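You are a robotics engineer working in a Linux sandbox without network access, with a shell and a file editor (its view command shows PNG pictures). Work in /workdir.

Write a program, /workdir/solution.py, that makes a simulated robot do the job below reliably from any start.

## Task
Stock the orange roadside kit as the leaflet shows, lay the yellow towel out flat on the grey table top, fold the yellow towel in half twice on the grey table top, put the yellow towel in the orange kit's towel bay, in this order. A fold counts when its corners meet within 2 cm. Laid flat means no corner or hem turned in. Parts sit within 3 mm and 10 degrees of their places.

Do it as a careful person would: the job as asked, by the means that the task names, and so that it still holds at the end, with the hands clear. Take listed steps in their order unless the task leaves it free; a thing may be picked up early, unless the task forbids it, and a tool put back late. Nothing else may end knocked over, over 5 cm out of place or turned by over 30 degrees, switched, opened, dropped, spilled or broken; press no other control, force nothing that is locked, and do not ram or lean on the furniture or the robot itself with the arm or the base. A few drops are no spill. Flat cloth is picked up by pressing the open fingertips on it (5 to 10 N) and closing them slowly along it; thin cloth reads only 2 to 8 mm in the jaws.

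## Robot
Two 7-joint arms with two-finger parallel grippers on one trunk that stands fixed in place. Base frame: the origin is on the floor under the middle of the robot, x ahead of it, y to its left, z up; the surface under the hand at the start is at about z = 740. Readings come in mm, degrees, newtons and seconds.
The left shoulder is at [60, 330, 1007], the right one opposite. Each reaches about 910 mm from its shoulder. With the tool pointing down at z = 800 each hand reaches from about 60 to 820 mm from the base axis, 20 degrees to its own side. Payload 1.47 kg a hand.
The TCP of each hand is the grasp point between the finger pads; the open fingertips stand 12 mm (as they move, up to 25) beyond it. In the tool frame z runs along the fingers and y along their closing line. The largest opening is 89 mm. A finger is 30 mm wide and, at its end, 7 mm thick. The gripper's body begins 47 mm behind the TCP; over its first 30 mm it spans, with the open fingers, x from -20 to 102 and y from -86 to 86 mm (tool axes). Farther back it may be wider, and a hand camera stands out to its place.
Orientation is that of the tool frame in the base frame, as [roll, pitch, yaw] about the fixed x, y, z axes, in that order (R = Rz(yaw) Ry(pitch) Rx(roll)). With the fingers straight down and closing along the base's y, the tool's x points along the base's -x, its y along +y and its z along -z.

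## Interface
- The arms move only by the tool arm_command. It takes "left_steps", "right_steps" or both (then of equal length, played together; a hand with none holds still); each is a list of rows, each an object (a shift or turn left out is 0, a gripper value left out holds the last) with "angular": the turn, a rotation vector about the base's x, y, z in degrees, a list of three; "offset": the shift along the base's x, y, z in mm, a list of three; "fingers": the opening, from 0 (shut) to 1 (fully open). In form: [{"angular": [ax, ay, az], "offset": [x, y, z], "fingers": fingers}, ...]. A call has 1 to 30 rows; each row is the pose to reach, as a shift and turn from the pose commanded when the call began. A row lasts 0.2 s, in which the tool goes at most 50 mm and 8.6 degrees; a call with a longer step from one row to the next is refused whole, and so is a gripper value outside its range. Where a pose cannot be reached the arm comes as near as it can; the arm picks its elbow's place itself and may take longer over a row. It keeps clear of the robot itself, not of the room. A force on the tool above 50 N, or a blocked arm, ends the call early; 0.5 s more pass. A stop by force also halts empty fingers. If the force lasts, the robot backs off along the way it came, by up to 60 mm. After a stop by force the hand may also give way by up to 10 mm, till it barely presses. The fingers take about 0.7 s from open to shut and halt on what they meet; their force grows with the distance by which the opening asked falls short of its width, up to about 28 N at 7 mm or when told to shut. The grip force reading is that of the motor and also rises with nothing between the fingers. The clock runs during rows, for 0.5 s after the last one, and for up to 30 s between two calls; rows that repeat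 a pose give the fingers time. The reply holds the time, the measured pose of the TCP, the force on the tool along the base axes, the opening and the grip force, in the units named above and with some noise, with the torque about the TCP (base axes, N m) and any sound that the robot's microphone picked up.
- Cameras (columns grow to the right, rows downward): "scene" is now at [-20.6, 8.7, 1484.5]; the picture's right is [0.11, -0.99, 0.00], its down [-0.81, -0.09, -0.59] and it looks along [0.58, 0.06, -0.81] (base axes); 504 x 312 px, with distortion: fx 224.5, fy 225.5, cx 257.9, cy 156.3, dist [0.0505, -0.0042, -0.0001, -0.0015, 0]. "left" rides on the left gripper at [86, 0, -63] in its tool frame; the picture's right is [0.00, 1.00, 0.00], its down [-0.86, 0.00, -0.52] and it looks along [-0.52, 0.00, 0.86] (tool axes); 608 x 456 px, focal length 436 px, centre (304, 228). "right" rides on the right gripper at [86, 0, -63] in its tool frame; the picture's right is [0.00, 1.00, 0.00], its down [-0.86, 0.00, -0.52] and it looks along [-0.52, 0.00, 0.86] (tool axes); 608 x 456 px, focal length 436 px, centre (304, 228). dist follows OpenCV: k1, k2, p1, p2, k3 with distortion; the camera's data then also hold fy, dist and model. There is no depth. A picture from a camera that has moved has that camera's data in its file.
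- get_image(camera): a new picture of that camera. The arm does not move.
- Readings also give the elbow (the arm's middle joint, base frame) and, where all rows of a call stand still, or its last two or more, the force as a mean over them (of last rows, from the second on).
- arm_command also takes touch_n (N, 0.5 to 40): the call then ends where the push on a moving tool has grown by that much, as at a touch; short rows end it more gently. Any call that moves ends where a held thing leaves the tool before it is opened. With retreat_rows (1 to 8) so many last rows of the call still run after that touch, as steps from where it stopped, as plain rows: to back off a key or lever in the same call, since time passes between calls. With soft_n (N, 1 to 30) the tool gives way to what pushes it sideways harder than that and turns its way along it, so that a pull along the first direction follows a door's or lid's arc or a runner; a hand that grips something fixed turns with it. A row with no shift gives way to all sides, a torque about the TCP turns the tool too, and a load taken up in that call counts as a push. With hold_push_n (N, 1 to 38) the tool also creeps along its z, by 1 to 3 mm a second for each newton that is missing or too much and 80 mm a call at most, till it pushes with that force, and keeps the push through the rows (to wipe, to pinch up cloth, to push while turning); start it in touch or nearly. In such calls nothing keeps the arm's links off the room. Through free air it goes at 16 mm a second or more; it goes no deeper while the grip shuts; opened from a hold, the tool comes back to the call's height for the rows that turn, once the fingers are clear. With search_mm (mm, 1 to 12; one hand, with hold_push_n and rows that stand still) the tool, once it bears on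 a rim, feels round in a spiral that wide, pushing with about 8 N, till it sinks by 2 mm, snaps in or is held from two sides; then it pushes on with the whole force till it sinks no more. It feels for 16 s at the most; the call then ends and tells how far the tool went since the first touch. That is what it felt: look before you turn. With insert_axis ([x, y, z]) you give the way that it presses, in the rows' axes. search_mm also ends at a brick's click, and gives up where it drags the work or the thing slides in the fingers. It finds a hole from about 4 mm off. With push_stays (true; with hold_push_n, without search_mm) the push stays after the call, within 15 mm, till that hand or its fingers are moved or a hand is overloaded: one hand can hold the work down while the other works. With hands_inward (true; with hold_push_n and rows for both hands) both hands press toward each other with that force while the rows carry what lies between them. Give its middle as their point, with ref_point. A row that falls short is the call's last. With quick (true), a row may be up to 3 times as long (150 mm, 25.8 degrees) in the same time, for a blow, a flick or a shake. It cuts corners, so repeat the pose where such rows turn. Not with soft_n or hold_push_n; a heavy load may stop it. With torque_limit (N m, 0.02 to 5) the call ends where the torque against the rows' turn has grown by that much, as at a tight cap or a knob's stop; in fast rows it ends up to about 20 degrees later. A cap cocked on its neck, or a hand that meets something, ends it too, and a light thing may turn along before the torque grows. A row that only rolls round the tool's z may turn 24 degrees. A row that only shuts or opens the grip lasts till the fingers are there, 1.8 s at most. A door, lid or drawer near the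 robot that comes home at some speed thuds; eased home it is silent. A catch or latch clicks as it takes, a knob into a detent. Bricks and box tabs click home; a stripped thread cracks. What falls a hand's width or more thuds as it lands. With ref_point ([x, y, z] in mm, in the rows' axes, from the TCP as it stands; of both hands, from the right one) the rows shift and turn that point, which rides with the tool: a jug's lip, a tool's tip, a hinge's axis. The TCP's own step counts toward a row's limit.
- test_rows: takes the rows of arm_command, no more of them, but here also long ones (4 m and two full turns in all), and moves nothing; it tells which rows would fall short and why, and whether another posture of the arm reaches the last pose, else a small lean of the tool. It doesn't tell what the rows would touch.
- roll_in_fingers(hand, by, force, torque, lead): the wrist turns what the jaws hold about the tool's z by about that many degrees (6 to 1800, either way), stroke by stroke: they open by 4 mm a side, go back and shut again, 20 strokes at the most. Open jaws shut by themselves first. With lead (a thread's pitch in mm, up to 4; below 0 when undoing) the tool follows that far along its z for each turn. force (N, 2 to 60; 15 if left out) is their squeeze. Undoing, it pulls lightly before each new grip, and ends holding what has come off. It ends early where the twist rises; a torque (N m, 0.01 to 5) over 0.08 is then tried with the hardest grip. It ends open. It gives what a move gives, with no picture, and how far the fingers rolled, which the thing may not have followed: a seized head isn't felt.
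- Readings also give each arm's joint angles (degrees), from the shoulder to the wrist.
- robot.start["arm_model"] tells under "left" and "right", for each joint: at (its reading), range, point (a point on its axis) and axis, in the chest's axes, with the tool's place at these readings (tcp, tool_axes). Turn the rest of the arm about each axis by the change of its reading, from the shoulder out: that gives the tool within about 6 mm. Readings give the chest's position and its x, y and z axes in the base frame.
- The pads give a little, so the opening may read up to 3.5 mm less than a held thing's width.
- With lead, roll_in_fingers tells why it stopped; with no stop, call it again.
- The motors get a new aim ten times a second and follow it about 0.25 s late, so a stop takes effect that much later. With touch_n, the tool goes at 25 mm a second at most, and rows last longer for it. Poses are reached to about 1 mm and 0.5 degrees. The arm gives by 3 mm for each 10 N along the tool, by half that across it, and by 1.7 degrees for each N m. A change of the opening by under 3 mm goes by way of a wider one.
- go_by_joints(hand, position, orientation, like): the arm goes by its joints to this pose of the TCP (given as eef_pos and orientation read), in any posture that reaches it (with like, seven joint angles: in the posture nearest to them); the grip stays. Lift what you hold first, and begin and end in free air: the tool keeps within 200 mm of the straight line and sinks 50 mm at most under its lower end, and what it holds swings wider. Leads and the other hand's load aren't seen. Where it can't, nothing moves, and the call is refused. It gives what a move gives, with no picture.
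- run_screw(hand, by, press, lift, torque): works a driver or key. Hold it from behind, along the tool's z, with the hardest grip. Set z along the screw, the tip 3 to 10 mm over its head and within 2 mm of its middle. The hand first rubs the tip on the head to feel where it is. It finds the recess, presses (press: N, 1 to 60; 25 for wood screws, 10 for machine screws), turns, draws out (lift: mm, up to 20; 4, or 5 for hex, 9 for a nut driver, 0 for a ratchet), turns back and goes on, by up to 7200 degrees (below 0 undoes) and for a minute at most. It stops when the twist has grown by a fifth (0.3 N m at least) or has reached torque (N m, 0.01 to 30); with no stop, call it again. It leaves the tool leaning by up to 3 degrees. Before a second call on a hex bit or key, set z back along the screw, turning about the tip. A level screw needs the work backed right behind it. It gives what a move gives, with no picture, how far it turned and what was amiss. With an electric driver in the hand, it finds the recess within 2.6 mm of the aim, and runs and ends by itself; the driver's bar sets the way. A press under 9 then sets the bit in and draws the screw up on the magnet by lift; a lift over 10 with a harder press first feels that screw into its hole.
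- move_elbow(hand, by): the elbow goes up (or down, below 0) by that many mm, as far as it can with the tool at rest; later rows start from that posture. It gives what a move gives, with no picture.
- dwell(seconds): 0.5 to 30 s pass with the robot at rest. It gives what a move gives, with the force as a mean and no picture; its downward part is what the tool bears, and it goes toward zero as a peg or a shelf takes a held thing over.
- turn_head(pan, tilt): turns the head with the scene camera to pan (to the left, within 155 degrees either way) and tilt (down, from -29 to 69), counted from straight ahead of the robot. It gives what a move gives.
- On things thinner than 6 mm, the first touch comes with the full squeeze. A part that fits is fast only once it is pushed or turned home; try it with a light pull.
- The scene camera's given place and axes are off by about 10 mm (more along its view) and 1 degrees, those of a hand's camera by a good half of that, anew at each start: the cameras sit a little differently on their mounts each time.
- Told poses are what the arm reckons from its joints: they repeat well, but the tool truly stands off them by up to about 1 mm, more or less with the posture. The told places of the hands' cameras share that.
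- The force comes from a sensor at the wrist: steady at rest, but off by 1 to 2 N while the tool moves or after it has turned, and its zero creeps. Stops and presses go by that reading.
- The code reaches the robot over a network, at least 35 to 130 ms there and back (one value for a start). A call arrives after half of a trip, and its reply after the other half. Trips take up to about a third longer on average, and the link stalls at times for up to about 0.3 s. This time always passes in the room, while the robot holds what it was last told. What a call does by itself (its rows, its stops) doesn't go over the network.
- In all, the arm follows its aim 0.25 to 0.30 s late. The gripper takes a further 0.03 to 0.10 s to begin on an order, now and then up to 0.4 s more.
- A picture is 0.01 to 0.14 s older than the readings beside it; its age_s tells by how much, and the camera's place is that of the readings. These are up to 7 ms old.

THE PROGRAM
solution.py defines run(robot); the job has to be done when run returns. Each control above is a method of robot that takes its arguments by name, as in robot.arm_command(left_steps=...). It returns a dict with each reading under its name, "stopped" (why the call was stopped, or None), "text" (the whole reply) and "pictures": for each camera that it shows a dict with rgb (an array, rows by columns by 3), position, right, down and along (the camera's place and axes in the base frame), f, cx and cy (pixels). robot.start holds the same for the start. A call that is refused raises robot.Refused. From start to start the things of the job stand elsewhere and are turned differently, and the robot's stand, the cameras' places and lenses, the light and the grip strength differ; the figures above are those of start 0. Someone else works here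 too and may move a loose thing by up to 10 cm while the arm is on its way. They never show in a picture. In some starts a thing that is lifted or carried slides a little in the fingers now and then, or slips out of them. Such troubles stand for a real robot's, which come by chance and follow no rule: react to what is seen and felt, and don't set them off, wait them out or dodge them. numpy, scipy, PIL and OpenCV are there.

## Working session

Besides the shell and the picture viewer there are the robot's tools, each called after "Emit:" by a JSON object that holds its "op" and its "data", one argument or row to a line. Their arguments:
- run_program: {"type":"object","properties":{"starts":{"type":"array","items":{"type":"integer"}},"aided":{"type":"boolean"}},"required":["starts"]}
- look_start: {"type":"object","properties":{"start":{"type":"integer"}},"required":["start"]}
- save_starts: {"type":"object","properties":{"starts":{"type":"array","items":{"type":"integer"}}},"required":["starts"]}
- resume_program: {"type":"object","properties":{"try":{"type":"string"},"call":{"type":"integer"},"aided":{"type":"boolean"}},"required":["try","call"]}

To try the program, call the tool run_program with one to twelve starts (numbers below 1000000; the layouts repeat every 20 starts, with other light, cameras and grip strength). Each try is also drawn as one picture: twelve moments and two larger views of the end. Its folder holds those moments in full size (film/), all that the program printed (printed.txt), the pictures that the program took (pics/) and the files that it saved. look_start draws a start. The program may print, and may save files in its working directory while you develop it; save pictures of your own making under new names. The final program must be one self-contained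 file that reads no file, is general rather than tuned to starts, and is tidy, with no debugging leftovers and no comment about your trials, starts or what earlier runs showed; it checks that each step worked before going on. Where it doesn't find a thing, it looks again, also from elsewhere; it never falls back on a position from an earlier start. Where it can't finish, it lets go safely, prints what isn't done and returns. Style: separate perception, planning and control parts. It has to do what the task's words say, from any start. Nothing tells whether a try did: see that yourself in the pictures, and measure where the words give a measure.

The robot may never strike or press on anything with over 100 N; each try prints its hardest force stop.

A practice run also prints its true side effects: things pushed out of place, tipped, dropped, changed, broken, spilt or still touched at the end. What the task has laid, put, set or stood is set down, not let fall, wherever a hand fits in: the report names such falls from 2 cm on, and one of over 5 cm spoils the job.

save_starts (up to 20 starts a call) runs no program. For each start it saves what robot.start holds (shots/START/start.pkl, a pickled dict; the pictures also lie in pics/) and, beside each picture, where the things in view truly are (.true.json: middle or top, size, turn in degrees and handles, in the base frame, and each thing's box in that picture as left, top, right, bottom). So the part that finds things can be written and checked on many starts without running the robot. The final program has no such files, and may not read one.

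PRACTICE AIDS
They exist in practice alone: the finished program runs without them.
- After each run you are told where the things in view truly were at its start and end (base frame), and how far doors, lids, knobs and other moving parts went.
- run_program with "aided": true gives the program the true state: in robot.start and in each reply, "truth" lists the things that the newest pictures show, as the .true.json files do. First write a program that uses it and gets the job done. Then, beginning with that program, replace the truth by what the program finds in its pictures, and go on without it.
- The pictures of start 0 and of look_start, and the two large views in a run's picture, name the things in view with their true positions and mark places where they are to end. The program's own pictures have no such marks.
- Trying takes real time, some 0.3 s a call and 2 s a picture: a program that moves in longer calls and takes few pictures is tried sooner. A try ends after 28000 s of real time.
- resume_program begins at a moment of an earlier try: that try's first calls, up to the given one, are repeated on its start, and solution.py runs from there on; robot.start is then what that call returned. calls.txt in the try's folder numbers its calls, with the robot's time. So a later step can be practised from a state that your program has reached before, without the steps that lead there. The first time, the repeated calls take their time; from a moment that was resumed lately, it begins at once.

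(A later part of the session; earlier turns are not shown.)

```bash
cd /workdir; cat src/d1_towelsee.py; cat dev/pv.py dev/lp.py dev/ct.py dev/c2.py /tmp/e.py dev/lim.py
```

```text
# =============================================================================
# Perception: the towel
# =============================================================================

CLOTH_Z = TABLE_Z + 2
TOWEL_SIDE = 294.0


@dataclass
class Corner:
    """Where two edges of an outline meet or would meet: their directions, straight runs and the cloth's shortfall."""
    tip: np.ndarray
    edges: np.ndarray
    runs: np.ndarray
    bluntness: float
    roughness: float = 0.0

    @property
    def angle(self):
        return angle_between(*self.edges)

    @property
    def inward(self):
        return unit(self.edges.sum(axis=0))

    @property
    def merit(self):
        """Above zero for what looks like one of the cloth's own corners, lying flat."""
        return (min(self.runs.min(), 80) - 2 * abs(self.angle - 92) - min(4 * self.bluntness, 8 + self.bluntness / 2)
                - 25 * self.roughness)


@dataclass
class Sheet:
    """The towel as it lies: its outline, whether all of that was seen, and the box that fits its sides."""
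    outline: np.ndarray
    whole: bool
    corners: list
    box: Box

    @property
    def share(self):
        return cv2.contourArea(np.float32(self.outline)) / TOWEL_SIDE ** 2

    @property
    def overhang(self):
        return max(outside_by(self.box.corners, point) for point in self.outline)

    @property
    def dent(self):
        hull = cv2.convexHull(np.float32(self.outline))[:, 0]
        return -min(outside_by(hull, point) for point in self.outline)

    @property
    def gaps(self):
        """How far the cloth stays away from each corner of its box."""
        return np.array([outside_by(self.outline, corner) for corner in self.box.corners])

    @property
    def tips(self):
        """Where the hems would meet near each corner of the box."""
        tips = []
        for xy, gap in zip(self.box.corners, self.gaps):
            offsets = np.abs(Box(xy, self.box.yaw).local(self.outline))
            ring = np.abs(np.hypot(*offsets.T) - 1.6 * gap - 40) < 27
            sides = [self.outline[ring & (offsets.argmax(axis=1) == axis)] for axis in (0, 1)]
            tip = crossing(*map(fit_line, sides)) if min(map(len, sides)) > 4 else xy
            tips.append(tip if norm(tip - xy) < 2 * gap + 5 else xy)
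        return np.array(tips)

    @property
    def flaws(self):
        """Corners that are turned in or end a pleated hem, each with the box's axis along which to wipe."""
        tips, gaps = self.tips, self.gaps
        flaws = {k: 1 for k in range(4) if outside_by(self.outline, tips[k]) > 10}
        for k, ends in enumerate(((0, 1), (1, 2), (2, 3), (3, 0))):
            if norm(tips[ends[0]] - tips[ends[1]]) < TOWEL_SIDE - 16:
                flaws[max(ends, key=gaps.item)] = k % 2
        return flaws


def towel_mask(view):
    yellow = (view.yellow > 0.52) & (view.red > -0.05) & (view.red < 0.36) & view.clear
    yellow = cv2.morphologyEx(np.uint8(yellow), cv2.MORPH_CLOSE, np.ones((5, 5), np.uint8))
    return ndimage.binary_fill_holes(yellow)


def fit_line(points):
    """A point on the line through the points, and its direction from first to last."""
    middle = points.mean(axis=0)
    direction = np.linalg.svd(points - middle, full_matrices=False)[2][0]
    return middle, direction * np.sign(direction @ (points[-1] - points[0]) + 1e-9)


def crossing(line, other):
    (p, u), (q, v) = line, other
    return p + u * ((q - p) @ across(v)) / (u @ across(v) + 1e-9)


def straight_run(points):
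    length = 6
    while length < len(points):
        chord = across(unit(points[length] - points[0]))
        if np.abs((points[:length] - points[0]) @ chord).max() > 1.2 + 0.05 * length:
            break
        length += 1
    return 2.0 * (length + 2)


def corner_between(outline, first, last, span):
    """The corner of the edges that leave an outline's samples `first` and `last`, judged from `span` samples."""
    steps = np.arange(3, min(170, len(outline) // 2))
    sides = [outline[(first - steps) % len(outline)], outline[(last + steps) % len(outline)]]
    lines = [fit_line(side[:span]) for side in sides]
    tip = crossing(*lines)
    return Corner(tip, np.array([line[1] for line in lines]), np.array([straight_run(side) for side in sides]),
                  abs(outside_by(outline, tip)))


def sharp_corners(outline):
    back, ahead = np.roll(outline, 9, axis=0) - outline, np.roll(outline, -9, axis=0) - outline
    sharpness = (back * ahead).sum(axis=1) / (np.linalg.norm(back, axis=1) * np.linalg.norm(ahead, axis=1) + 1e-9)
    for i in np.flatnonzero((sharpness == ndimage.maximum_filter1d(sharpness, 15, mode="wrap")) & (sharpness > -0.75)):
        if outside_by(outline, outline[i] + (back[i] + ahead[i]) / 2) < 0:
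            corner = corner_between(outline, i, i, 12)
            yield corner if corner.bluntness < 4 else replace(corner, tip=outline[i], bluntness=8.0)


def cut_corners(outline):
    """Square corners that are cut short by a dog-ear."""
    vertices = cv2.approxPolyDP(np.float32(outline), 4.5, True)[:, 0]
    ends = sorted(np.linalg.norm(outline - vertex, axis=1).argmin() for vertex in vertices)
    edges = [(a, b) for a, b in zip(ends, ends[1:] + ends[:1]) if norm(outline[a] - outline[b]) > 55]
    for (_, first), (last, _) in itertools.permutations(edges, 2):
        if 0 < (last - first) % len(outline) < 60:
            corner = corner_between(outline, first, last, 36)
            if corner.merit > 25 and 4 < outside_by(outline, corner.tip) < 50:
                yield corner


def find_corners(outline):
    corners = []
    for corner in sorted([*sharp_corners(outline), *cut_corners(outline)], key=lambda corner: -corner.merit):
        if all(norm(corner.tip - other.tip) > 15 + 1.8 * other.bluntness for other in corners):
            corners.append(corner)
    return corners


def fit_box(outline):
    """The box through the middle stretches of an outline's four sides."""
    yaw = wrap(cv2.minAreaRect(np.float32(outline))[2], 90)
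    for _ in range(3):
        axes = np.array([along(yaw), along(yaw + 90)])
        local = outline @ axes.T
        size = np.ptp(local, axis=0)
        scaled = 2 * (local - local.min(axis=0)) / size - 1
        limits, slants = np.zeros((2, 2)), []
        for k, (end, sign) in itertools.product((0, 1), enumerate((-1, 1))):
            side = local[(np.abs(scaled[:, 1 - k]) < 0.7) & (sign * scaled[:, k] > 0)]
            if len(side) < 8:
                limits[k, end] = sign * (sign * local[:, k]).max()
                continue
            limits[k, end] = np.median(side[:, k])
            slants.append(((2 * k - 1) * np.polyfit(side[:, 1 - k], side[:, k], 1)[0], size[1 - k] ** 2))
        box = Box(limits.mean(axis=1) @ axes, yaw, limits[:, 1] - limits[:, 0])
        if slants:
            slopes, weights = zip(*slants)
            yaw += float(np.clip(math.degrees(np.average(slopes, weights=weights)), -3, 3))
    return box


def roughness(view, shading, corner):
    """From 0 to 1: how plainly hems or wrinkles show inside a corner."""
    steps = np.dstack(np.meshgrid(*[np.arange(8, 90, 1.5)] * 2))
    points = np.dstack([corner.tip + steps @ corner.edges, np.full(steps.shape[:2], CLOTH_Z)])
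    slopes = cv2.remap(shading, np.float32(view.project(points)), None, cv2.INTER_LINEAR)
    return float(np.interp(np.percentile(slopes, 97.5), (0.008, 0.022), (0, 1)))


def find_towel(view, z=CLOTH_Z):
    mask = np.uint8(towel_mask(view))
    contours, _ = cv2.findContours(mask, cv2.RETR_EXTERNAL, cv2.CHAIN_APPROX_NONE)
    if not contours:
        return None
    pixels = ndimage.gaussian_filter1d(np.float64(max(contours, key=cv2.contourArea)[:, 0]), 1.0, axis=0, mode="wrap")
    outline = resample(view.on_plane(pixels, z)[:, :2])
    if len(outline) < 100 or cv2.contourArea(np.float32(outline)) < 3000:
        return None
    margin = cv2.erode(np.uint8(view.clear), np.ones((7, 7), np.uint8), borderValue=0)
    whole = bool(margin[tuple(np.int32(pixels).T[::-1])].all())
    shading = (ndimage.gaussian_gradient_magnitude(np.log(np.float32(view.rgb[..., :2]).mean(axis=2) + 8), 2.0)
               * cv2.erode(mask, np.ones((15, 15), np.uint8)))
    corners = [replace(corner, roughness=roughness(view, shading, corner)) for corner in find_corners(outline)
               if view.shows([at_height(corner.tip + 12 * along(way), z) for way in range(0, 360, 45)]).all()]
    return Sheet(outline, whole, corners, fit_box(outline))


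def arch_depth(view, frame):
    """How deep a notch an arch makes in the outline of a hem that runs across just ahead of a frame's origin."""
    ahead, aside = np.arange(2, 50, 0.5), np.arange(-45, 45.1, 0.5)
    points = frame.apply(np.dstack(np.meshgrid(ahead, aside)))
    pixels = view.project(np.dstack([points, np.full(points.shape[:2], CLOTH_Z)]))
    yellow = cv2.remap(np.float32(view.yellow), np.float32(pixels), None, cv2.INTER_LINEAR)
    cloth = yellow > np.percentile(yellow, (25, 88)).mean()
    hem = ndimage.median_filter((cloth * ahead).max(axis=1), 7)
    notch = np.minimum(np.maximum.accumulate(hem), np.maximum.accumulate(hem[::-1])[::-1]) - hem
    return float(notch[np.abs(aside) < 10].max())


def lies_open(sheet):
    return sheet.share > 0.88 and sheet.box.size.min() > TOWEL_SIDE - 14 and sheet.gaps.max() < 45


def lies_flat(sheet):
    return sheet.share > 0.955 and sheet.box.size.min() > TOWEL_SIDE - 9 and sheet.dent < 10 and not sheet.flaws


def lies_folded(sheet, folds):
    """A ply that is short on one side sticks out on the other, so a tight outline means that the corners meet."""
    excess = sheet.box.size - TOWEL_SIDE / np.array([2, folds])
    overhang, gap = {1: (8, 14), 2: (3.9, 9)}[folds]
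    return -10 < excess.min() and excess.max() < 7 and sheet.overhang < overhang and sheet.gaps.max() < gap


"pv.py NNN: right-hand views of the fold-2 pinch"
exec(open('/workdir/dev/lib.py').read())
ims=[]; C=10
for run in sorted(glob.glob(f'/workdir/runs/{sys.argv[1]}_start*'),key=lambda d:int(d.split('start')[1])):
    L=open(run+'/log.txt').read(); run=run.split('/')[-1]; v=L.split('VARIANT ')[1].split()[0]
    D=[d for d in shots(run) if d['stack']==['fold:2']][:C]
    for d in D:
        t=sthing(d,'towel'); y=np.sort(np.array(t['own_corners'])[:,1]) if t else np.zeros(4)
        im=cv2.resize(d['pic']['rgb'][200:370,185:425].copy(),(170,120)); cv2.putText(im,f"{run.split('start')[1]} v{v} {d['read']['left_width']} {d['read']['right_width']} t{(295-(y[2]+y[3]-y[0]-y[1])/2)/2:.0f}",(2,12),0,.42,(255,0,255),1); ims.append(im)
    if D: ims+=[ims[-1]*0]*(-len(ims)%C)
sheet(ims,C)
"lp.py NNN..: where the fold-2 pinches truly sat"
import sys,glob,re,ast,numpy as np
for d in [d for n in sys.argv[1:] for d in sorted(glob.glob(f'/workdir/runs/{n}_start*'),key=lambda d:int(d.split('start')[1]))]:
    on=False; w1=''; A=None
    for l in open(d+'/log.txt'):
        m=re.search(r'# (\d+) get_image (\w+) TOWEL (\[\[.*\]\]) (\S+) (\S+)',l)
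        if m and m[2]=='left': T=np.array(ast.literal_eval(m[3]),float); top=m[5]; A=None
        if m and m[2]=='right' and A is None: A=np.array(ast.literal_eval(m[3]),float)
        if 'SHEET' in l: sz=re.search(r'size\[ *(\S+)',l)[1]
        if l.startswith('> fold:2'): on=True
        if l.startswith('< fold:2'): on=False; print('      -> err',int(max(np.linalg.norm(a-b) for a in T for b in T)))
        if l.startswith('PINCH'):
            G=ast.literal_eval(l[l.index('{'):l.rindex('}')+1])
            if not on: w1=[v[2] for v in G.values()]; continue
            o=np.argsort(T[:,1]); R,L=T[o[:2],:2].mean(0),T[o[2:],:2].mean(0); v=(L-R)/np.linalg.norm(L-R); u=np.array([v[1],-v[0]]); c=(L+R)/2
            Rr=sorted(o[:2],key=lambda i:T[i,2]); Ll=sorted(o[2:],key=lambda i:T[i,2])
            if (Ll[0]-Rr[0])%2==0: Rr=Rr[::-1]
            dx=((T[Ll[1]]+T[Rr[1]]-T[Ll[0]]-T[Rr[0]])[:2]/2)@np.array([u,v]).T
            tk='' if A is None else f"tk{(np.linalg.norm(L-R)-np.linalg.norm(A[o[2:],:2].mean(0)-A[o[:2],:2].mean(0)))/2:.0f}"
            print(d[14:].replace('start',''),' '.join(f"{h[0]}({(np.array(g[0])-c)@u:.0f},{(np.array(g[0])-c)@v:+.1f}) w{g[2]}" for h,g in G.items()),f'top-bot({dx[0]:+.0f},{dx[1]:+.0f}) ztop {top} sz{sz} w1{w1}',tk)
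trace(Folder,'spread draw_out smooth wipe fold stow unpinch put_down relay')
trace(Folder,'look',sheet_text)
_pinch=Folder.pinch
def _p(self,grips,how):
    ok=_pinch(self,grips,how); log('PINCH',how.openings,{h:(g.spot.round(1).tolist(),round(g.yaw),self.rig.width(h)) for h,g in grips.items()},'' if ok else 'BAD')
    return ok
Folder.pinch=_p
_abreast=abreast
def abreast(g,span):
    log('ABREAST',round(span)); return _abreast(g,span)
_ps=Folder.pinch_strip
def _p2(self,grips):
    ok=_ps(self,grips); self.rig.picture('right'); log('PINCH',ARCH_PINCH.openings,{h:(g.spot.round(1).tolist(),round(g.yaw),self.rig.width(h)) for h,g in grips.items()},'' if ok else 'BAD')
    return ok
Folder.pinch_strip=_p2
_ad=arch_depth
def arch_depth(*a):
    r=_ad(*a); log('ARCH',r); return r
def _cloth(robot):
    global lies_folded
    S=Spy(robot); rig=Rig(S); k=int(robot.start['pictures']['scene']['rgb'].sum())
    global read_bench
    _fps=find_parts; globals()['find_parts']=lambda *a:[]
    bench,_=Surveyor(rig).survey()
    F=Folder(rig,bench)
    for t in range(5):
        variant(k+t)
        try:
            sheet=F.fold(F.fold(F.spread(),1),2)
            if S.last['time_s']>STOW_AFTER: F.stow(sheet); break
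        except (Trouble,S.Refused) as e:
            print(e); F.put_down()
            for h in HANDS: rig.park(h)
STOW_AFTER=999
def variant(k):
    if Spy.me.n>60: raise TimeUp()
    log('VARIANT',0)
run=limited(370)(_cloth)
trace(Folder,'move_aside')
_run=run
run=limited(1100)(lambda r:_run(Spy(r)))
```

```bash
cd /workdir && python3 dev/pv.py 057; python3 dev/lp.py 057 | head -60; grep -h ARCH */057*/printed.txt 2>/dev/null | head -0; ls; 
```

```text
057_6 l(145,-0.7) w3.2 r(20,+0.5) w7.6 top-bot(-3,-3) ztop 745.0 sz145.8 w1[3.2, 2.8] tk4
      -> err 10
057_10 l(142,+1.1) w4.1 r(18,-0.3) w6.7 top-bot(-3,+4) ztop 753.0 sz147.1 w1[3.0, 3.0] tk3
      -> err 10
057_46 l(145,-2.9) w3.1 r(20,-1.2) w4.8 top-bot(+0,+1) ztop 749.0 sz146.8 w1[2.9, 3.1] tk2
      -> err 16
057_66 l(144,+1.0) w1.9 r(19,+0.1) w2.4 top-bot(-1,-2) ztop 749.0 sz147.9 w1[2.9, 2.9] tk0
057_66 l(141,+3.2) w4.5 r(16,+2.1) w4.5 top-bot(-5,-2) ztop 755.0 sz147.8 w1[2.9, 2.9] tk2
057_86 l(143,-0.7) w3.0 r(18,-1.5) w12.5 top-bot(-2,-2) ztop 745.0 sz147.6 w1[3.0, 3.0] tk3
057_86 l(146,-0.1) w3.0 r(21,+0.0) w4.9 top-bot(+3,+6) ztop 756.0 sz146.5 w1[3.0, 3.0] tk1
      -> err 38
057_110 l(142,+1.5) w3.6 r(17,-0.8) w14.4 top-bot(+0,+2) ztop 751.0 sz147.4 w1[3.2, 2.8] tk1
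057_126 l(142,-2.5) w3.1 r(17,-0.4) w13.3 top-bot(+0,-2) ztop 757.0 sz146.8 w1[2.9, 2.9] tk3
057_126 l(147,-1.4) w4.4 r(22,-0.2) w3.9 top-bot(-0,-5) ztop 758.0 sz145.7 w1[2.9, 2.9] tk1
      -> err 40
057_166 l(143,-2.6) w3.6 r(18,-4.1) w13.1 top-bot(-1,+0) ztop 751.0 sz147.3 w1[2.9, 2.9] tk3
057_186 l(143,-1.3) w3.1 r(18,-1.7) w4.3 top-bot(-1,+2) ztop 746.0 sz147.3 w1[2.7, 2.7] tk4
      -> err 14
dev
pics
runs
shots
solution.py
src
start0
```

View /tmp/m.png

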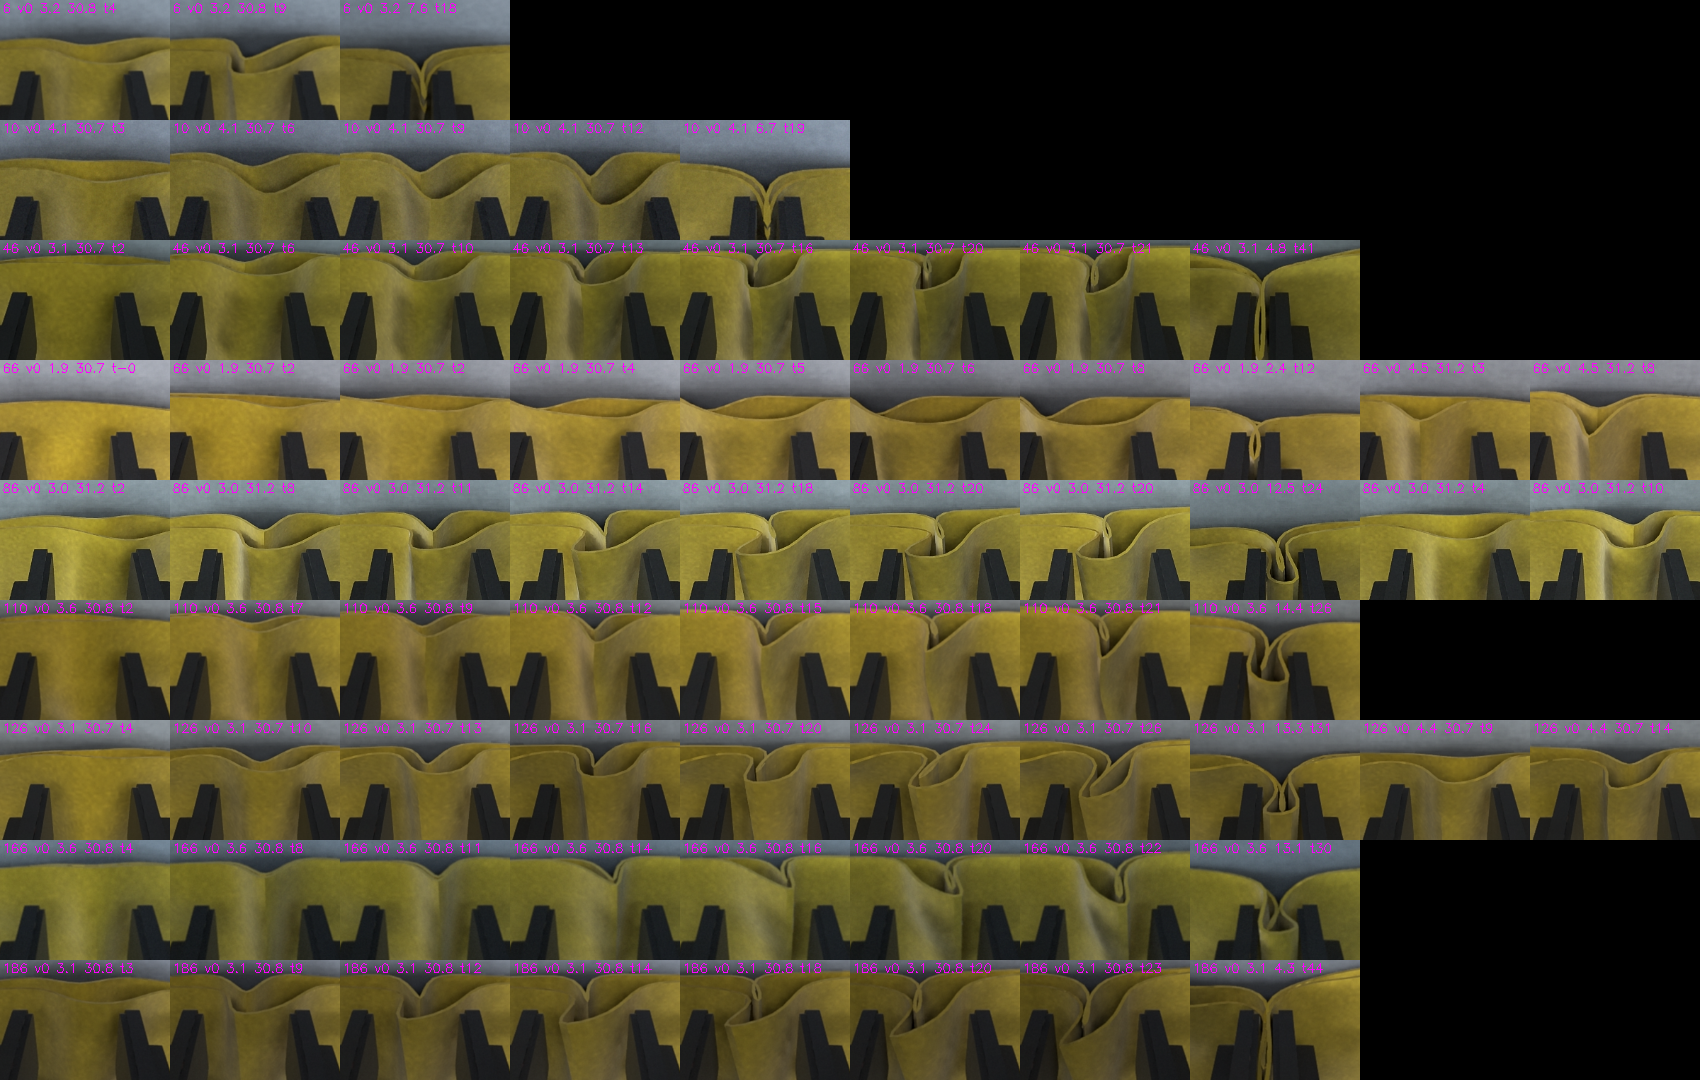

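```bash
cd /workdir && for d in runs/057_start*; do echo $d $(grep ARCH $d/log.txt | awk '{print $2}'); done; cat src/g_rig.py; cat dev/spy.py dev/mk.sh
```

```text
runs/057_start10 0.5 6.0 8.5 10.0
runs/057_start110 0.0 4.0 6.0 7.0 7.0 3.5 3.5
runs/057_start126 0.0 7.5 8.5 8.5 5.0 5.5 10.5 2.0 8.0 10.5
runs/057_start146
runs/057_start166 0.5 5.0 6.5 7.5 4.5 3.0 6.0
runs/057_start186 2.0 7.5 9.0 6.0 2.0 4.5 8.0
runs/057_start46 0.0 4.0 6.5 7.5 4.0 2.0 5.0
runs/057_start50
runs/057_start6 3.0 10.0
runs/057_start66 0.0 0.0 2.0 4.0 4.0 4.5 5.0 0.0 7.0 9.0 10.0
runs/057_start86 1.5 8.0 9.5 8.0 3.5 2.5 2.5 0.5 7.5 9.5 8.5 4.5 4.0 7.0
runs/057_start90
# =============================================================================
# Control: the robot
# =============================================================================

GIVE_PER_NEWTON = 0.3
TURN_PER_TORQUE = 1.9


class Trouble(Exception):
    """A step did not work; the message says which."""


class Rig:
    """The robot's controls in terms of poses, with the last readings."""

    def __init__(self, robot):
        self.robot = robot
        self.reading = robot.start
        self.aim = {hand: self.pose(hand) for hand in HANDS}
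        self.lens = {camera: Lens(picture) for camera, picture in robot.start["pictures"].items()}
        self.zero = {hand: np.zeros(6) for hand in HANDS}
        self.roll_sign = {}
        for hand in HANDS:
            model = robot.start["arm_model"][hand]
            self.roll_sign[hand] = -np.sign(np.dot(model["axis"][6], self.aim[hand].R[:, 2]))

    def pose(self, hand):
        axes = Rotation.from_euler("xyz", self.reading[hand + "_orientation"], degrees=True)
        return Pose(np.array(self.reading[hand + "_eef_pos"], float), axes.as_matrix())

    def width(self, hand):
        return self.reading[hand + "_width"]

    def wrench(self, hand):
        return np.r_[self.reading[hand + "_contact_force"], self.reading[hand + "_moment"]] - self.zero[hand]

    def force(self, hand):
        return self.wrench(hand)[:3]

    def rocking(self, hand):
        """The torque (N m) by which one fingertip bears more than the other."""
        force, moment = self.wrench(hand).reshape(2, 3) @ self.pose(hand).R
        return moment[0] + force[1] * tip_length(self.width(hand)) / 1000

    def bearing_point(self, hand, z):
        """How far beside the TCP the load bears on something at height z."""
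        force, moment = self.wrench(hand).reshape(2, 3)
        return np.cross(UP, 1000 * moment - np.cross(UP * (z - self.pose(hand).p[2]), force)) / max(force[2], 1)

    def tare(self, hands):
        for hand in hands:
            self.zero[hand] = self.zero[hand] + self.wrench(hand)

    def push_reading(self, hands, push):
        """What the sensors read when the tools truly push that hard."""
        return float(np.clip(push - np.mean([self.zero[hand][:3] @ self.aim[hand].R[:, 2] for hand in hands]), 1, 38))

    def joints(self, hand):
        return np.array(self.reading[hand + "_joint angles"], float)

    def roll(self, hand):
        return self.roll_sign[hand] * self.joints(hand)[6]

    def turn_head(self, pan, tilt):
        self.reading = self.robot.turn_head(pan=pan, tilt=tilt)

    def picture(self, camera):
        reply = self.robot.get_image(camera=camera)
        return View(reply["pictures"][camera], self.lens[camera], camera in HANDS)

    def rows(self, hand, path):
        aim = self.aim[hand]
        return [{"offset": (pose.p - aim.p).tolist(), "angular": rotvec_of(pose.R @ aim.R.T).tolist()}
                for pose in path]

    def play(self, paths, openings=None, **options):
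        """Run pose lists of equal length, with one opening (mm) a row; gives the reason of a stop."""
        first, count = 0, len(next(iter(paths.values())))
        while first < count:
            size = min(self._rows_in_call(hand, path[first:first + 30]) for hand, path in paths.items())
            chunks = {hand: path[first:first + size] for hand, path in paths.items()}
            steps = {hand + "_steps": self.rows(hand, chunk) for hand, chunk in chunks.items()}
            for rows in steps.values():
                for row, opening in zip(rows, [] if openings is None else openings[first:]):
                    row["fingers"] = float(np.clip(opening / FULL_OPENING, 0, 1))
            self.reading = self.robot.arm_command(**steps, **options)
            stopped = self.reading["stopped"] or next((key for key in self.reading if "out of reach" in key), None)
            for hand, chunk in chunks.items():
                self._note_aim(hand, chunk[-1], "hold_push_n" in options)
            if stopped:
                return stopped
            first += size
        return None

    def _rows_in_call(self, hand, path):
        """A call's turn is kept under half a turn, where rotation vectors flip."""
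        return next((k for k, pose in enumerate(path) if k and norm(rotvec_of(pose.R @ self.aim[hand].R.T)) > 160), len(path))

    def _note_aim(self, hand, asked, pushed=False):
        """Rows count from the commanded pose, which lies deeper than the measured one under a push."""
        now = self.pose(hand)
        push = -self.force(hand) @ now.R[:, 2]
        if pushed or (push > 3 and (asked.p - now.p) @ now.R[:, 2] > 1):
            now = now.shifted(now.R[:, 2] * GIVE_PER_NEWTON * max(push, 0))
        keep_place = not pushed and norm(now.p - asked.p) < 1.6
        keep_turn = norm(rotvec_of(now.R @ asked.R.T)) < (2.0 if pushed else 0.9)
        self.aim[hand] = Pose(asked.p if keep_place else now.p, asked.R if keep_turn else now.R)

    def is_at(self, hand, pose, within=6.0):
        now = self.pose(hand)
        return norm(now.p - pose.p) < within and norm(rotvec_of(now.R @ pose.R.T)) < within / 2

    def _yaw_change(self, hand, start, goal, roll):
        """The way round that keeps the last joint near its middle, and that joint's angle after it."""
        swing = wrap(azimuth(hand, goal.p) - azimuth(hand, start.p))
        change = wrap(tool_yaw(goal.R) - tool_yaw(start.R))
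        if abs(roll + change - swing) > 195:
            change -= 360 * np.sign(roll + change - swing)
        return change, roll + change - swing

    def glide(self, goals, speed=45.0, spin=8.0, opening=None, rest=0, **options):
        """Move on straight legs through each hand's pose or poses, at mm and degrees a row."""
        legs = {hand: goal if isinstance(goal, list) else [goal] for hand, goal in goals.items()}
        paths = {hand: [] for hand in goals}
        rolls = {hand: self.roll(hand) for hand in goals}
        for ends in zip(*legs.values()):
            moves, count = {}, 1
            for hand, end in zip(legs, ends):
                start = paths[hand][-1] if paths[hand] else self.aim[hand]
                yaw, rolls[hand] = self._yaw_change(hand, start, end, rolls[hand])
                lean = rotvec_of(turn([0, 0, -yaw]) @ end.R @ start.R.T)
                moves[hand] = start, end.p - start.p, yaw, lean
                count = max(count, math.ceil(max(norm(end.p - start.p) / speed, norm(lean + UP * yaw) / spin)))
            for hand, (start, shift, yaw, lean) in moves.items():
                paths[hand] += [Pose(start.p + shift * t, turn(UP * yaw * t) @ turn(lean * t) @ start.R)
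                                for t in np.arange(1, count + 1) / count]
        paths = {hand: path + path[-1:] * rest for hand, path in paths.items()}
        if speed > 49 or spin > 8.4:
            options["quick"] = True
        count = len(next(iter(paths.values())))
        return self.play(paths, None if opening is None else [opening] * count, **options)

    def shift(self, hand, offset, **options):
        return self.glide({hand: self.aim[hand].shifted(offset)}, **options)

    def fingers(self, hands, openings, **options):
        return self.play({hand: [self.aim[hand]] * len(openings) for hand in hands}, list(openings), **options)

    def bear(self, hands, opening, push, rows=1, drift=0.0):
        """Keep the fingertips pressed down at an opening, and turn the hands so that both tips share the load."""
        paths = {hand: [Pose(self.aim[hand].p + drift,
                             self.aim[hand].R @ turn([TURN_PER_TORQUE * self.rocking(hand), 0, 0]))] * rows
                 for hand in hands}
        return self.play(paths, [opening] * rows, hold_push_n=self.push_reading(hands, push))

    def rest(self, seconds=0.5):
        self.reading = self.robot.dwell(seconds=seconds)

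    def repose(self, hand, pose):
        """Go by the joints to a pose, with the elbow up and the wrist mid-range; tells if that was possible."""
        angles = Rotation.from_matrix(pose.R).as_euler("xyz", degrees=True)
        try:
            self.reading = self.robot.go_by_joints(hand=hand, position=pose.p.tolist(),
                                                   orientation=angles.tolist(), like=easy_joints(hand, pose))
        except self.robot.Refused:
            return False
        self._note_aim(hand, pose)
        return True

    def move(self, goals, **options):
        """Glide, and take any stop as trouble."""
        stopped = self.glide(goals, **options)
        if stopped:
            raise Trouble(f"a move ended early: {stopped}")

    def is_twisted(self, hand, roll=None):
        """Whether the elbow has wandered, or would wander while the wrist rolls to a given angle."""
        joints = self.joints(hand)
        return abs(joints[2]) > 45 or abs(joints[4]) > 60 or (roll is not None and abs(self.roll(hand) - roll) > 135)

    def travel(self, goals, opening=None, rest=0):
        """Go briskly through free air; an arm that is twisted or cannot follow is first put into its easy posture."""
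        rolls = {hand: wrist_roll(hand, goal.p, tool_yaw(goal.R)) for hand, goal in goals.items()}
        for hand in goals:
            if self.is_twisted(hand, rolls[hand]):
                self.park(hand, rolls[hand])
        if self.glide(goals, speed=70, spin=16, opening=opening, rest=rest):
            for hand in goals:
                self.park(hand, rolls[hand], by_joints=True)
            self.move(goals, speed=70, spin=16, opening=opening, rest=rest)

    def park(self, hand, roll=0.0, by_joints=False):
        place = np.array([380.0, 520.0 * SIDE[hand], 1040.0])
        home = Pose(place, tool_axes(azimuth(hand, place) + roll))
        if self.aim[hand].p[2] < 900:
            self.glide({hand: leaned(hand, self.aim[hand].raised(930))}, speed=70, spin=16)
        if by_joints or self.is_twisted(hand, roll):
            if norm(self.aim[hand].p - place) > 150:
                swing = turn(UP * wrap(azimuth(hand, place) - azimuth(hand, self.aim[hand].p)))
                self.glide({hand: Pose(place, tool_axes(tool_yaw(swing @ self.aim[hand].R)))}, speed=70, spin=16)
            if self.repose(hand, home):
                return
        if not self.is_at(hand, home) and self.glide({hand: home}, speed=70, spin=16):
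            self.repose(hand, home)


import time as _time, pickle as _pickle, builtins as _bi, traceback as _tb
np.set_printoptions(precision=1,suppress=True,linewidth=200)
_LOG=open('log.txt','w')
def log(*a): _bi.print(*a,file=_LOG,flush=True)
def print(*a): log('PRINT',*a)
class TimeUp(BaseException): pass
def limited(seconds):
    def deco(f):
        def g(robot):
            Spy.limit=seconds
            try: f(robot)
            except TimeUp: log('PRINT TIMEUP')
        return g
    return deco
class Spy:
    "logs every robot call to log.txt; keeps pictures with truth in shots.pkl"
    me=None; limit=1e9
    def __init__(s,robot):
        Spy.me=s; s.r=robot; s.start=dict(robot.start); s.Refused=robot.Refused; s.n=0; s.t0=_time.time(); s.truth=robot.start.get('truth'); s.last=s.start; s.shots=open('shots.pkl','wb'); s.stack=[]; s.rig=None
        if 'left_eef_pos' not in s.start: s.start=dict(s.dwell(seconds=0.5))
        if 'arm_model' not in s.start or len(s.start.get('pictures',()))<3:
            s.start['pictures']={c:{'rgb':np.full((9,9,3),128)} for c in('left','right','scene')}
            s.start['arm_model']={h:{'axis':[(Rotation.from_euler('xyz',s.start[h+'_orientation'],degrees=True).as_matrix()[:,2]*g).tolist()]*7} for h,g in(('left',-1),('right',1))}
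    def thing(s,name): return next((t for t in s.truth or [] if t['name'].endswith(name)),None)
    def __getattr__(s,name):
        def call(**k):
            s.n+=1
            if s.last.get('time_s',0)>s.limit: raise TimeUp()
            try: r=getattr(s.r,name)(**k)
            except s.Refused as e: log('  #',s.n,name,'REFUSED',e); raise
            s.truth=r.get('truth',s.truth)
            hs=[h for h in HANDS if h+'_steps' in k or k.get('hand')==h or name=='dwell']
            if 'time_s' in r:
                s.last=r
                ex={a:v for a,v in r.items() if not a.startswith(('left_','right_','left j','right j','chest','head','truth','pict','text','time','stopped'))}
                log('  #',s.n,name[:3],r['time_s'],int(_time.time()-s.t0),*[f"{h[0]} p{r[h+'_eef_pos']} F{r[h+'_contact_force']} w{r[h+'_width']} M{r[h+'_moment']} o{r[h+'_orientation']} j{[int(x) for x in r[h+'_joint angles']]}".replace(', ',',') for h in hs],*[f'{a[:5]}={v:.1f}' for a,v in k.items() if a in('touch_n','hold_push_n','search_mm','soft_n')],('STOP '+r['stopped'][:130]) if r['stopped'] else '',ex or '')
            else:
                t=s.thing('towel') if name=='get_image' else None
                log('  #',s.n,name,k.get('camera',r['text'][:150]),*(('TOWEL',np.int32(t['own_corners']).tolist(),t['lies_open'],t['top_z']) if t else ()))
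                if name=='get_image':
                    c=k['camera']; _pickle.dump(dict(n=s.n,cam=c,pic=r['pictures'][c],truth=r.get('truth'),stack=list(s.stack),lens=s.rig.lens[c].error,grey=s.rig.lens[c].grey,read={a:v for a,v in s.last.items() if a.startswith(('left','right','time'))}),s.shots); s.shots.flush()
            return r
        return call
def trace(cls,names,show=lambda r:''):
    def wrap_(name):
        f=getattr(cls,name)
        def g(self,*a,**k):
            S=Spy.me; tag=name+''.join(f':{x}' for x in a if isinstance(x,(int,str))); S.stack.append(tag); log('>'*len(S.stack),tag)
            try: r=f(self,*a,**k)
            except Trouble as e: log('<'*len(S.stack),tag,'TROUBLE',e); raise
            finally: S.stack.pop()
            log('<'*(len(S.stack)+1),tag,'@',S.n,show(r)); return r
        setattr(cls,name,g)
    for n in names.split(): wrap_(n)
def sheet_text(s): return 'NONE' if not s else f'SHEET c{s.box.centre} yaw {s.box.yaw:.1f} size{s.box.size} share {s.share:.3f} over {s.overhang:.1f} gaps{s.gaps} whole {s.whole}'
_init=Rig.__init__
def _rig_init(self,robot): _init(self,robot); Spy.me.rig=self
Rig.__init__=_rig_init
def save(name,img): cv2.imwrite(name+'.png',np.ascontiguousarray(img[...,::-1]))
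cat src/*.py dev/spy.py "$@" > solution.py; python3 -c "import ast;ast.parse(open('solution.py').read())"; python3 -m pyflakes solution.py 2>/dev/null | grep -i undefined
```

```bash
cd /workdir && cat dev/tv.py; grep -E "SHEET|^> |^>> |TOWEL" runs/057_start50/log.txt | cut -c1-220 | head -60; python3 dev/tv.py 057 50,146,90; grep -n "def tip_length" -A4 src/*.py
```

```text
"python3 dev/tv.py 025 20,26 [cols]: all towel looks"
exec(open('/workdir/dev/lib.py').read())
ims=[]
for s in sys.argv[2].split(','):
    for d in shots(f'{sys.argv[1]}_start{s}'):
        if d['stack'] and d['stack'][-1].startswith('look') and any(x.startswith(('spread','fold','stow')) for x in d['stack']): ims.append(towel_tile(d,s+' '+d['stack'][-2][:9]))
sheet(ims,int(sys.argv[3]) if len(sys.argv)>3 else 6)
  # 6 get_image scene TOWEL [[509, 43, 741], [605, -84, 741], [531, -170, 741], [427, -82, 741]] 0.38 795.0
  # 8 get_image left TOWEL [[509, 43, 741], [605, -84, 741], [531, -170, 741], [427, -82, 741]] 0.38 795.0
  # 9 get_image right TOWEL [[509, 43, 741], [605, -84, 741], [531, -170, 741], [427, -82, 741]] 0.38 795.0
  # 11 get_image left TOWEL [[509, 43, 741], [605, -84, 741], [531, -170, 741], [427, -82, 741]] 0.38 795.0
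  # 12 get_image right TOWEL [[509, 43, 741], [605, -84, 741], [531, -170, 741], [427, -82, 741]] 0.38 795.0
  # 14 get_image left TOWEL [[509, 43, 741], [605, -84, 741], [531, -170, 741], [427, -82, 741]] 0.38 795.0
  # 15 get_image right TOWEL [[509, 43, 741], [605, -84, 741], [531, -170, 741], [427, -82, 741]] 0.38 795.0
  # 17 get_image left TOWEL [[509, 43, 741], [605, -84, 741], [531, -170, 741], [427, -82, 741]] 0.38 795.0
  # 18 get_image right TOWEL [[509, 43, 741], [605, -84, 741], [531, -170, 741], [427, -82, 741]] 0.38 795.0
  # 20 get_image left TOWEL [[509, 43, 741], [605, -84, 741], [531, -170, 741], [427, -82, 741]] 0.38 795.0
  # 21 get_image right TOWEL [[509, 43, 741], [605, -84, 741], [531, -170, 741], [427, -82, 741]] 0.38 795.0
  # 23 get_image left TOWEL [[509, 43, 741], [605, -84, 741], [531, -170, 741], [427, -82, 741]] 0.38 795.0
  # 24 get_image right TOWEL [[509, 43, 741], [605, -84, 741], [531, -170, 741], [427, -82, 741]] 0.38 795.0
  # 26 get_image left TOWEL [[509, 43, 741], [605, -84, 741], [531, -170, 741], [427, -82, 741]] 0.38 795.0
  # 27 get_image right TOWEL [[509, 43, 741], [605, -84, 741], [531, -170, 741], [427, -82, 741]] 0.38 795.0
  # 29 get_image left TOWEL [[509, 43, 741], [605, -84, 741], [531, -170, 741], [427, -82, 741]] 0.38 795.0
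  # 30 get_image right TOWEL [[509, 43, 741], [605, -84, 741], [531, -170, 741], [427, -82, 741]] 0.38 795.0
  # 32 get_image left TOWEL [[509, 43, 741], [605, -84, 741], [531, -170, 741], [427, -82, 741]] 0.38 795.0
  # 33 get_image right TOWEL [[509, 43, 741], [605, -84, 741], [531, -170, 741], [427, -82, 741]] 0.38 795.0
  # 35 get_image left TOWEL [[509, 43, 741], [605, -84, 741], [531, -170, 741], [427, -82, 741]] 0.38 795.0
  # 36 get_image right TOWEL [[509, 43, 741], [605, -84, 741], [531, -170, 741], [427, -82, 741]] 0.38 795.0
> spread
>> look:left:0:31
  # 39 get_image left TOWEL [[509, 43, 741], [605, -84, 741], [531, -170, 741], [427, -82, 741]] 0.38 795.0
<< look:left:0:31 @ 39 SHEET c[486.9 -79.1] yaw -46.5 size[149.9 210.9] share 0.360 over 20.4 gaps[19.6 12.4 18.8  5.8] whole True
>> smooth
>> draw_out:right
>> look:left:0:31
  # 64 get_image left TOWEL [[641, -38, 745], [599, -229, 741], [492, -234, 741], [426, -82, 741]] 0.51 789.0
<< look:left:0:31 @ 64 SHEET c[ 496.2 -129.5] yaw -4.7 size[228.1 179.3] share 0.483 over 24.4 gaps[27.7  5.4 -8.2 24.7] whole True
>> smooth
>> relay:True
>> look:left:0:31
  # 90 get_image left TOWEL [[359, 81, 745], [351, -205, 748], [572, -201, 741], [544, 92, 741]] 0.83 770.0
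<< look:left:0:31 @ 90 SHEET c[438.5 -63. ] yaw 1.2 size[242.5 289.4] share 0.805 over 7.0 gaps[ 3.   1.6 13.  14.5] whole True
>> smooth
>> relay:False
>> look:left:0:31
  # 117 get_image left TOWEL [[329, 91, 741], [330, -199, 741], [627, -202, 741], [626, 87, 741]] 0.99 759.0
<< look:left:0:31 @ 117 SHEET c[474.1 -58.4] yaw -0.4 size[288.6 291.5] share 0.970 over 8.0 gaps[4.4 1.  3.6 0.9] whole True
>> smooth
>> relay:False
>> look:left:0:31
  # 143 get_image left TOWEL [[280, 86, 741], [275, -200, 741], [573, -215, 741], [578, 81, 741]] 0.99 759.0
<< look:left:0:31 @ 143 SHEET c[431.5 -64.2] yaw -0.9 size[285.7 293.7] share 0.978 over 11.3 gaps[6.5 1.2 3.5 2.1] whole True
>> smooth
>> relay:False
>> look:left:0:31
  # 171 get_image left TOWEL [[333, 91, 741], [330, -203, 741], [626, -206, 741], [630, 81, 741]] 0.99 759.0
<< look:left:0:31 @ 171 SHEET c[474.  -61.1] yaw -1.5 size[285.  293.8] share 0.973 over 11.1 gaps[2.9 2.8 4.4 2.2] whole True
>> smooth
>> relay:False
>> look:left:0:31
  # 199 get_image left TOWEL [[265, 84, 741], [266, -203, 741], [562, -178, 741], [525, 117, 741]] 0.94 767.0
<< look:left:0:31 @ 199 SHEET c[409.6 -48.6] yaw 5.0 size[268.6 294. ] share 0.926 over 22.5 gaps[1.5 3.1 6.9 7. ] whole True
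>> smooth
>> relay
>> look:left:0:31
src/e_reach.py:15:def tip_length(opening):
src/e_reach.py-16-    """How far the fingertips stand beyond the TCP."""
src/e_reach.py-17-    return float(np.interp(opening, (0, 34, 52, 70, 85, 89), (25.6, 25.0, 23.0, 19.2, 13.7, 12.0)))
src/e_reach.py-18-
src/e_reach.py-19-
```

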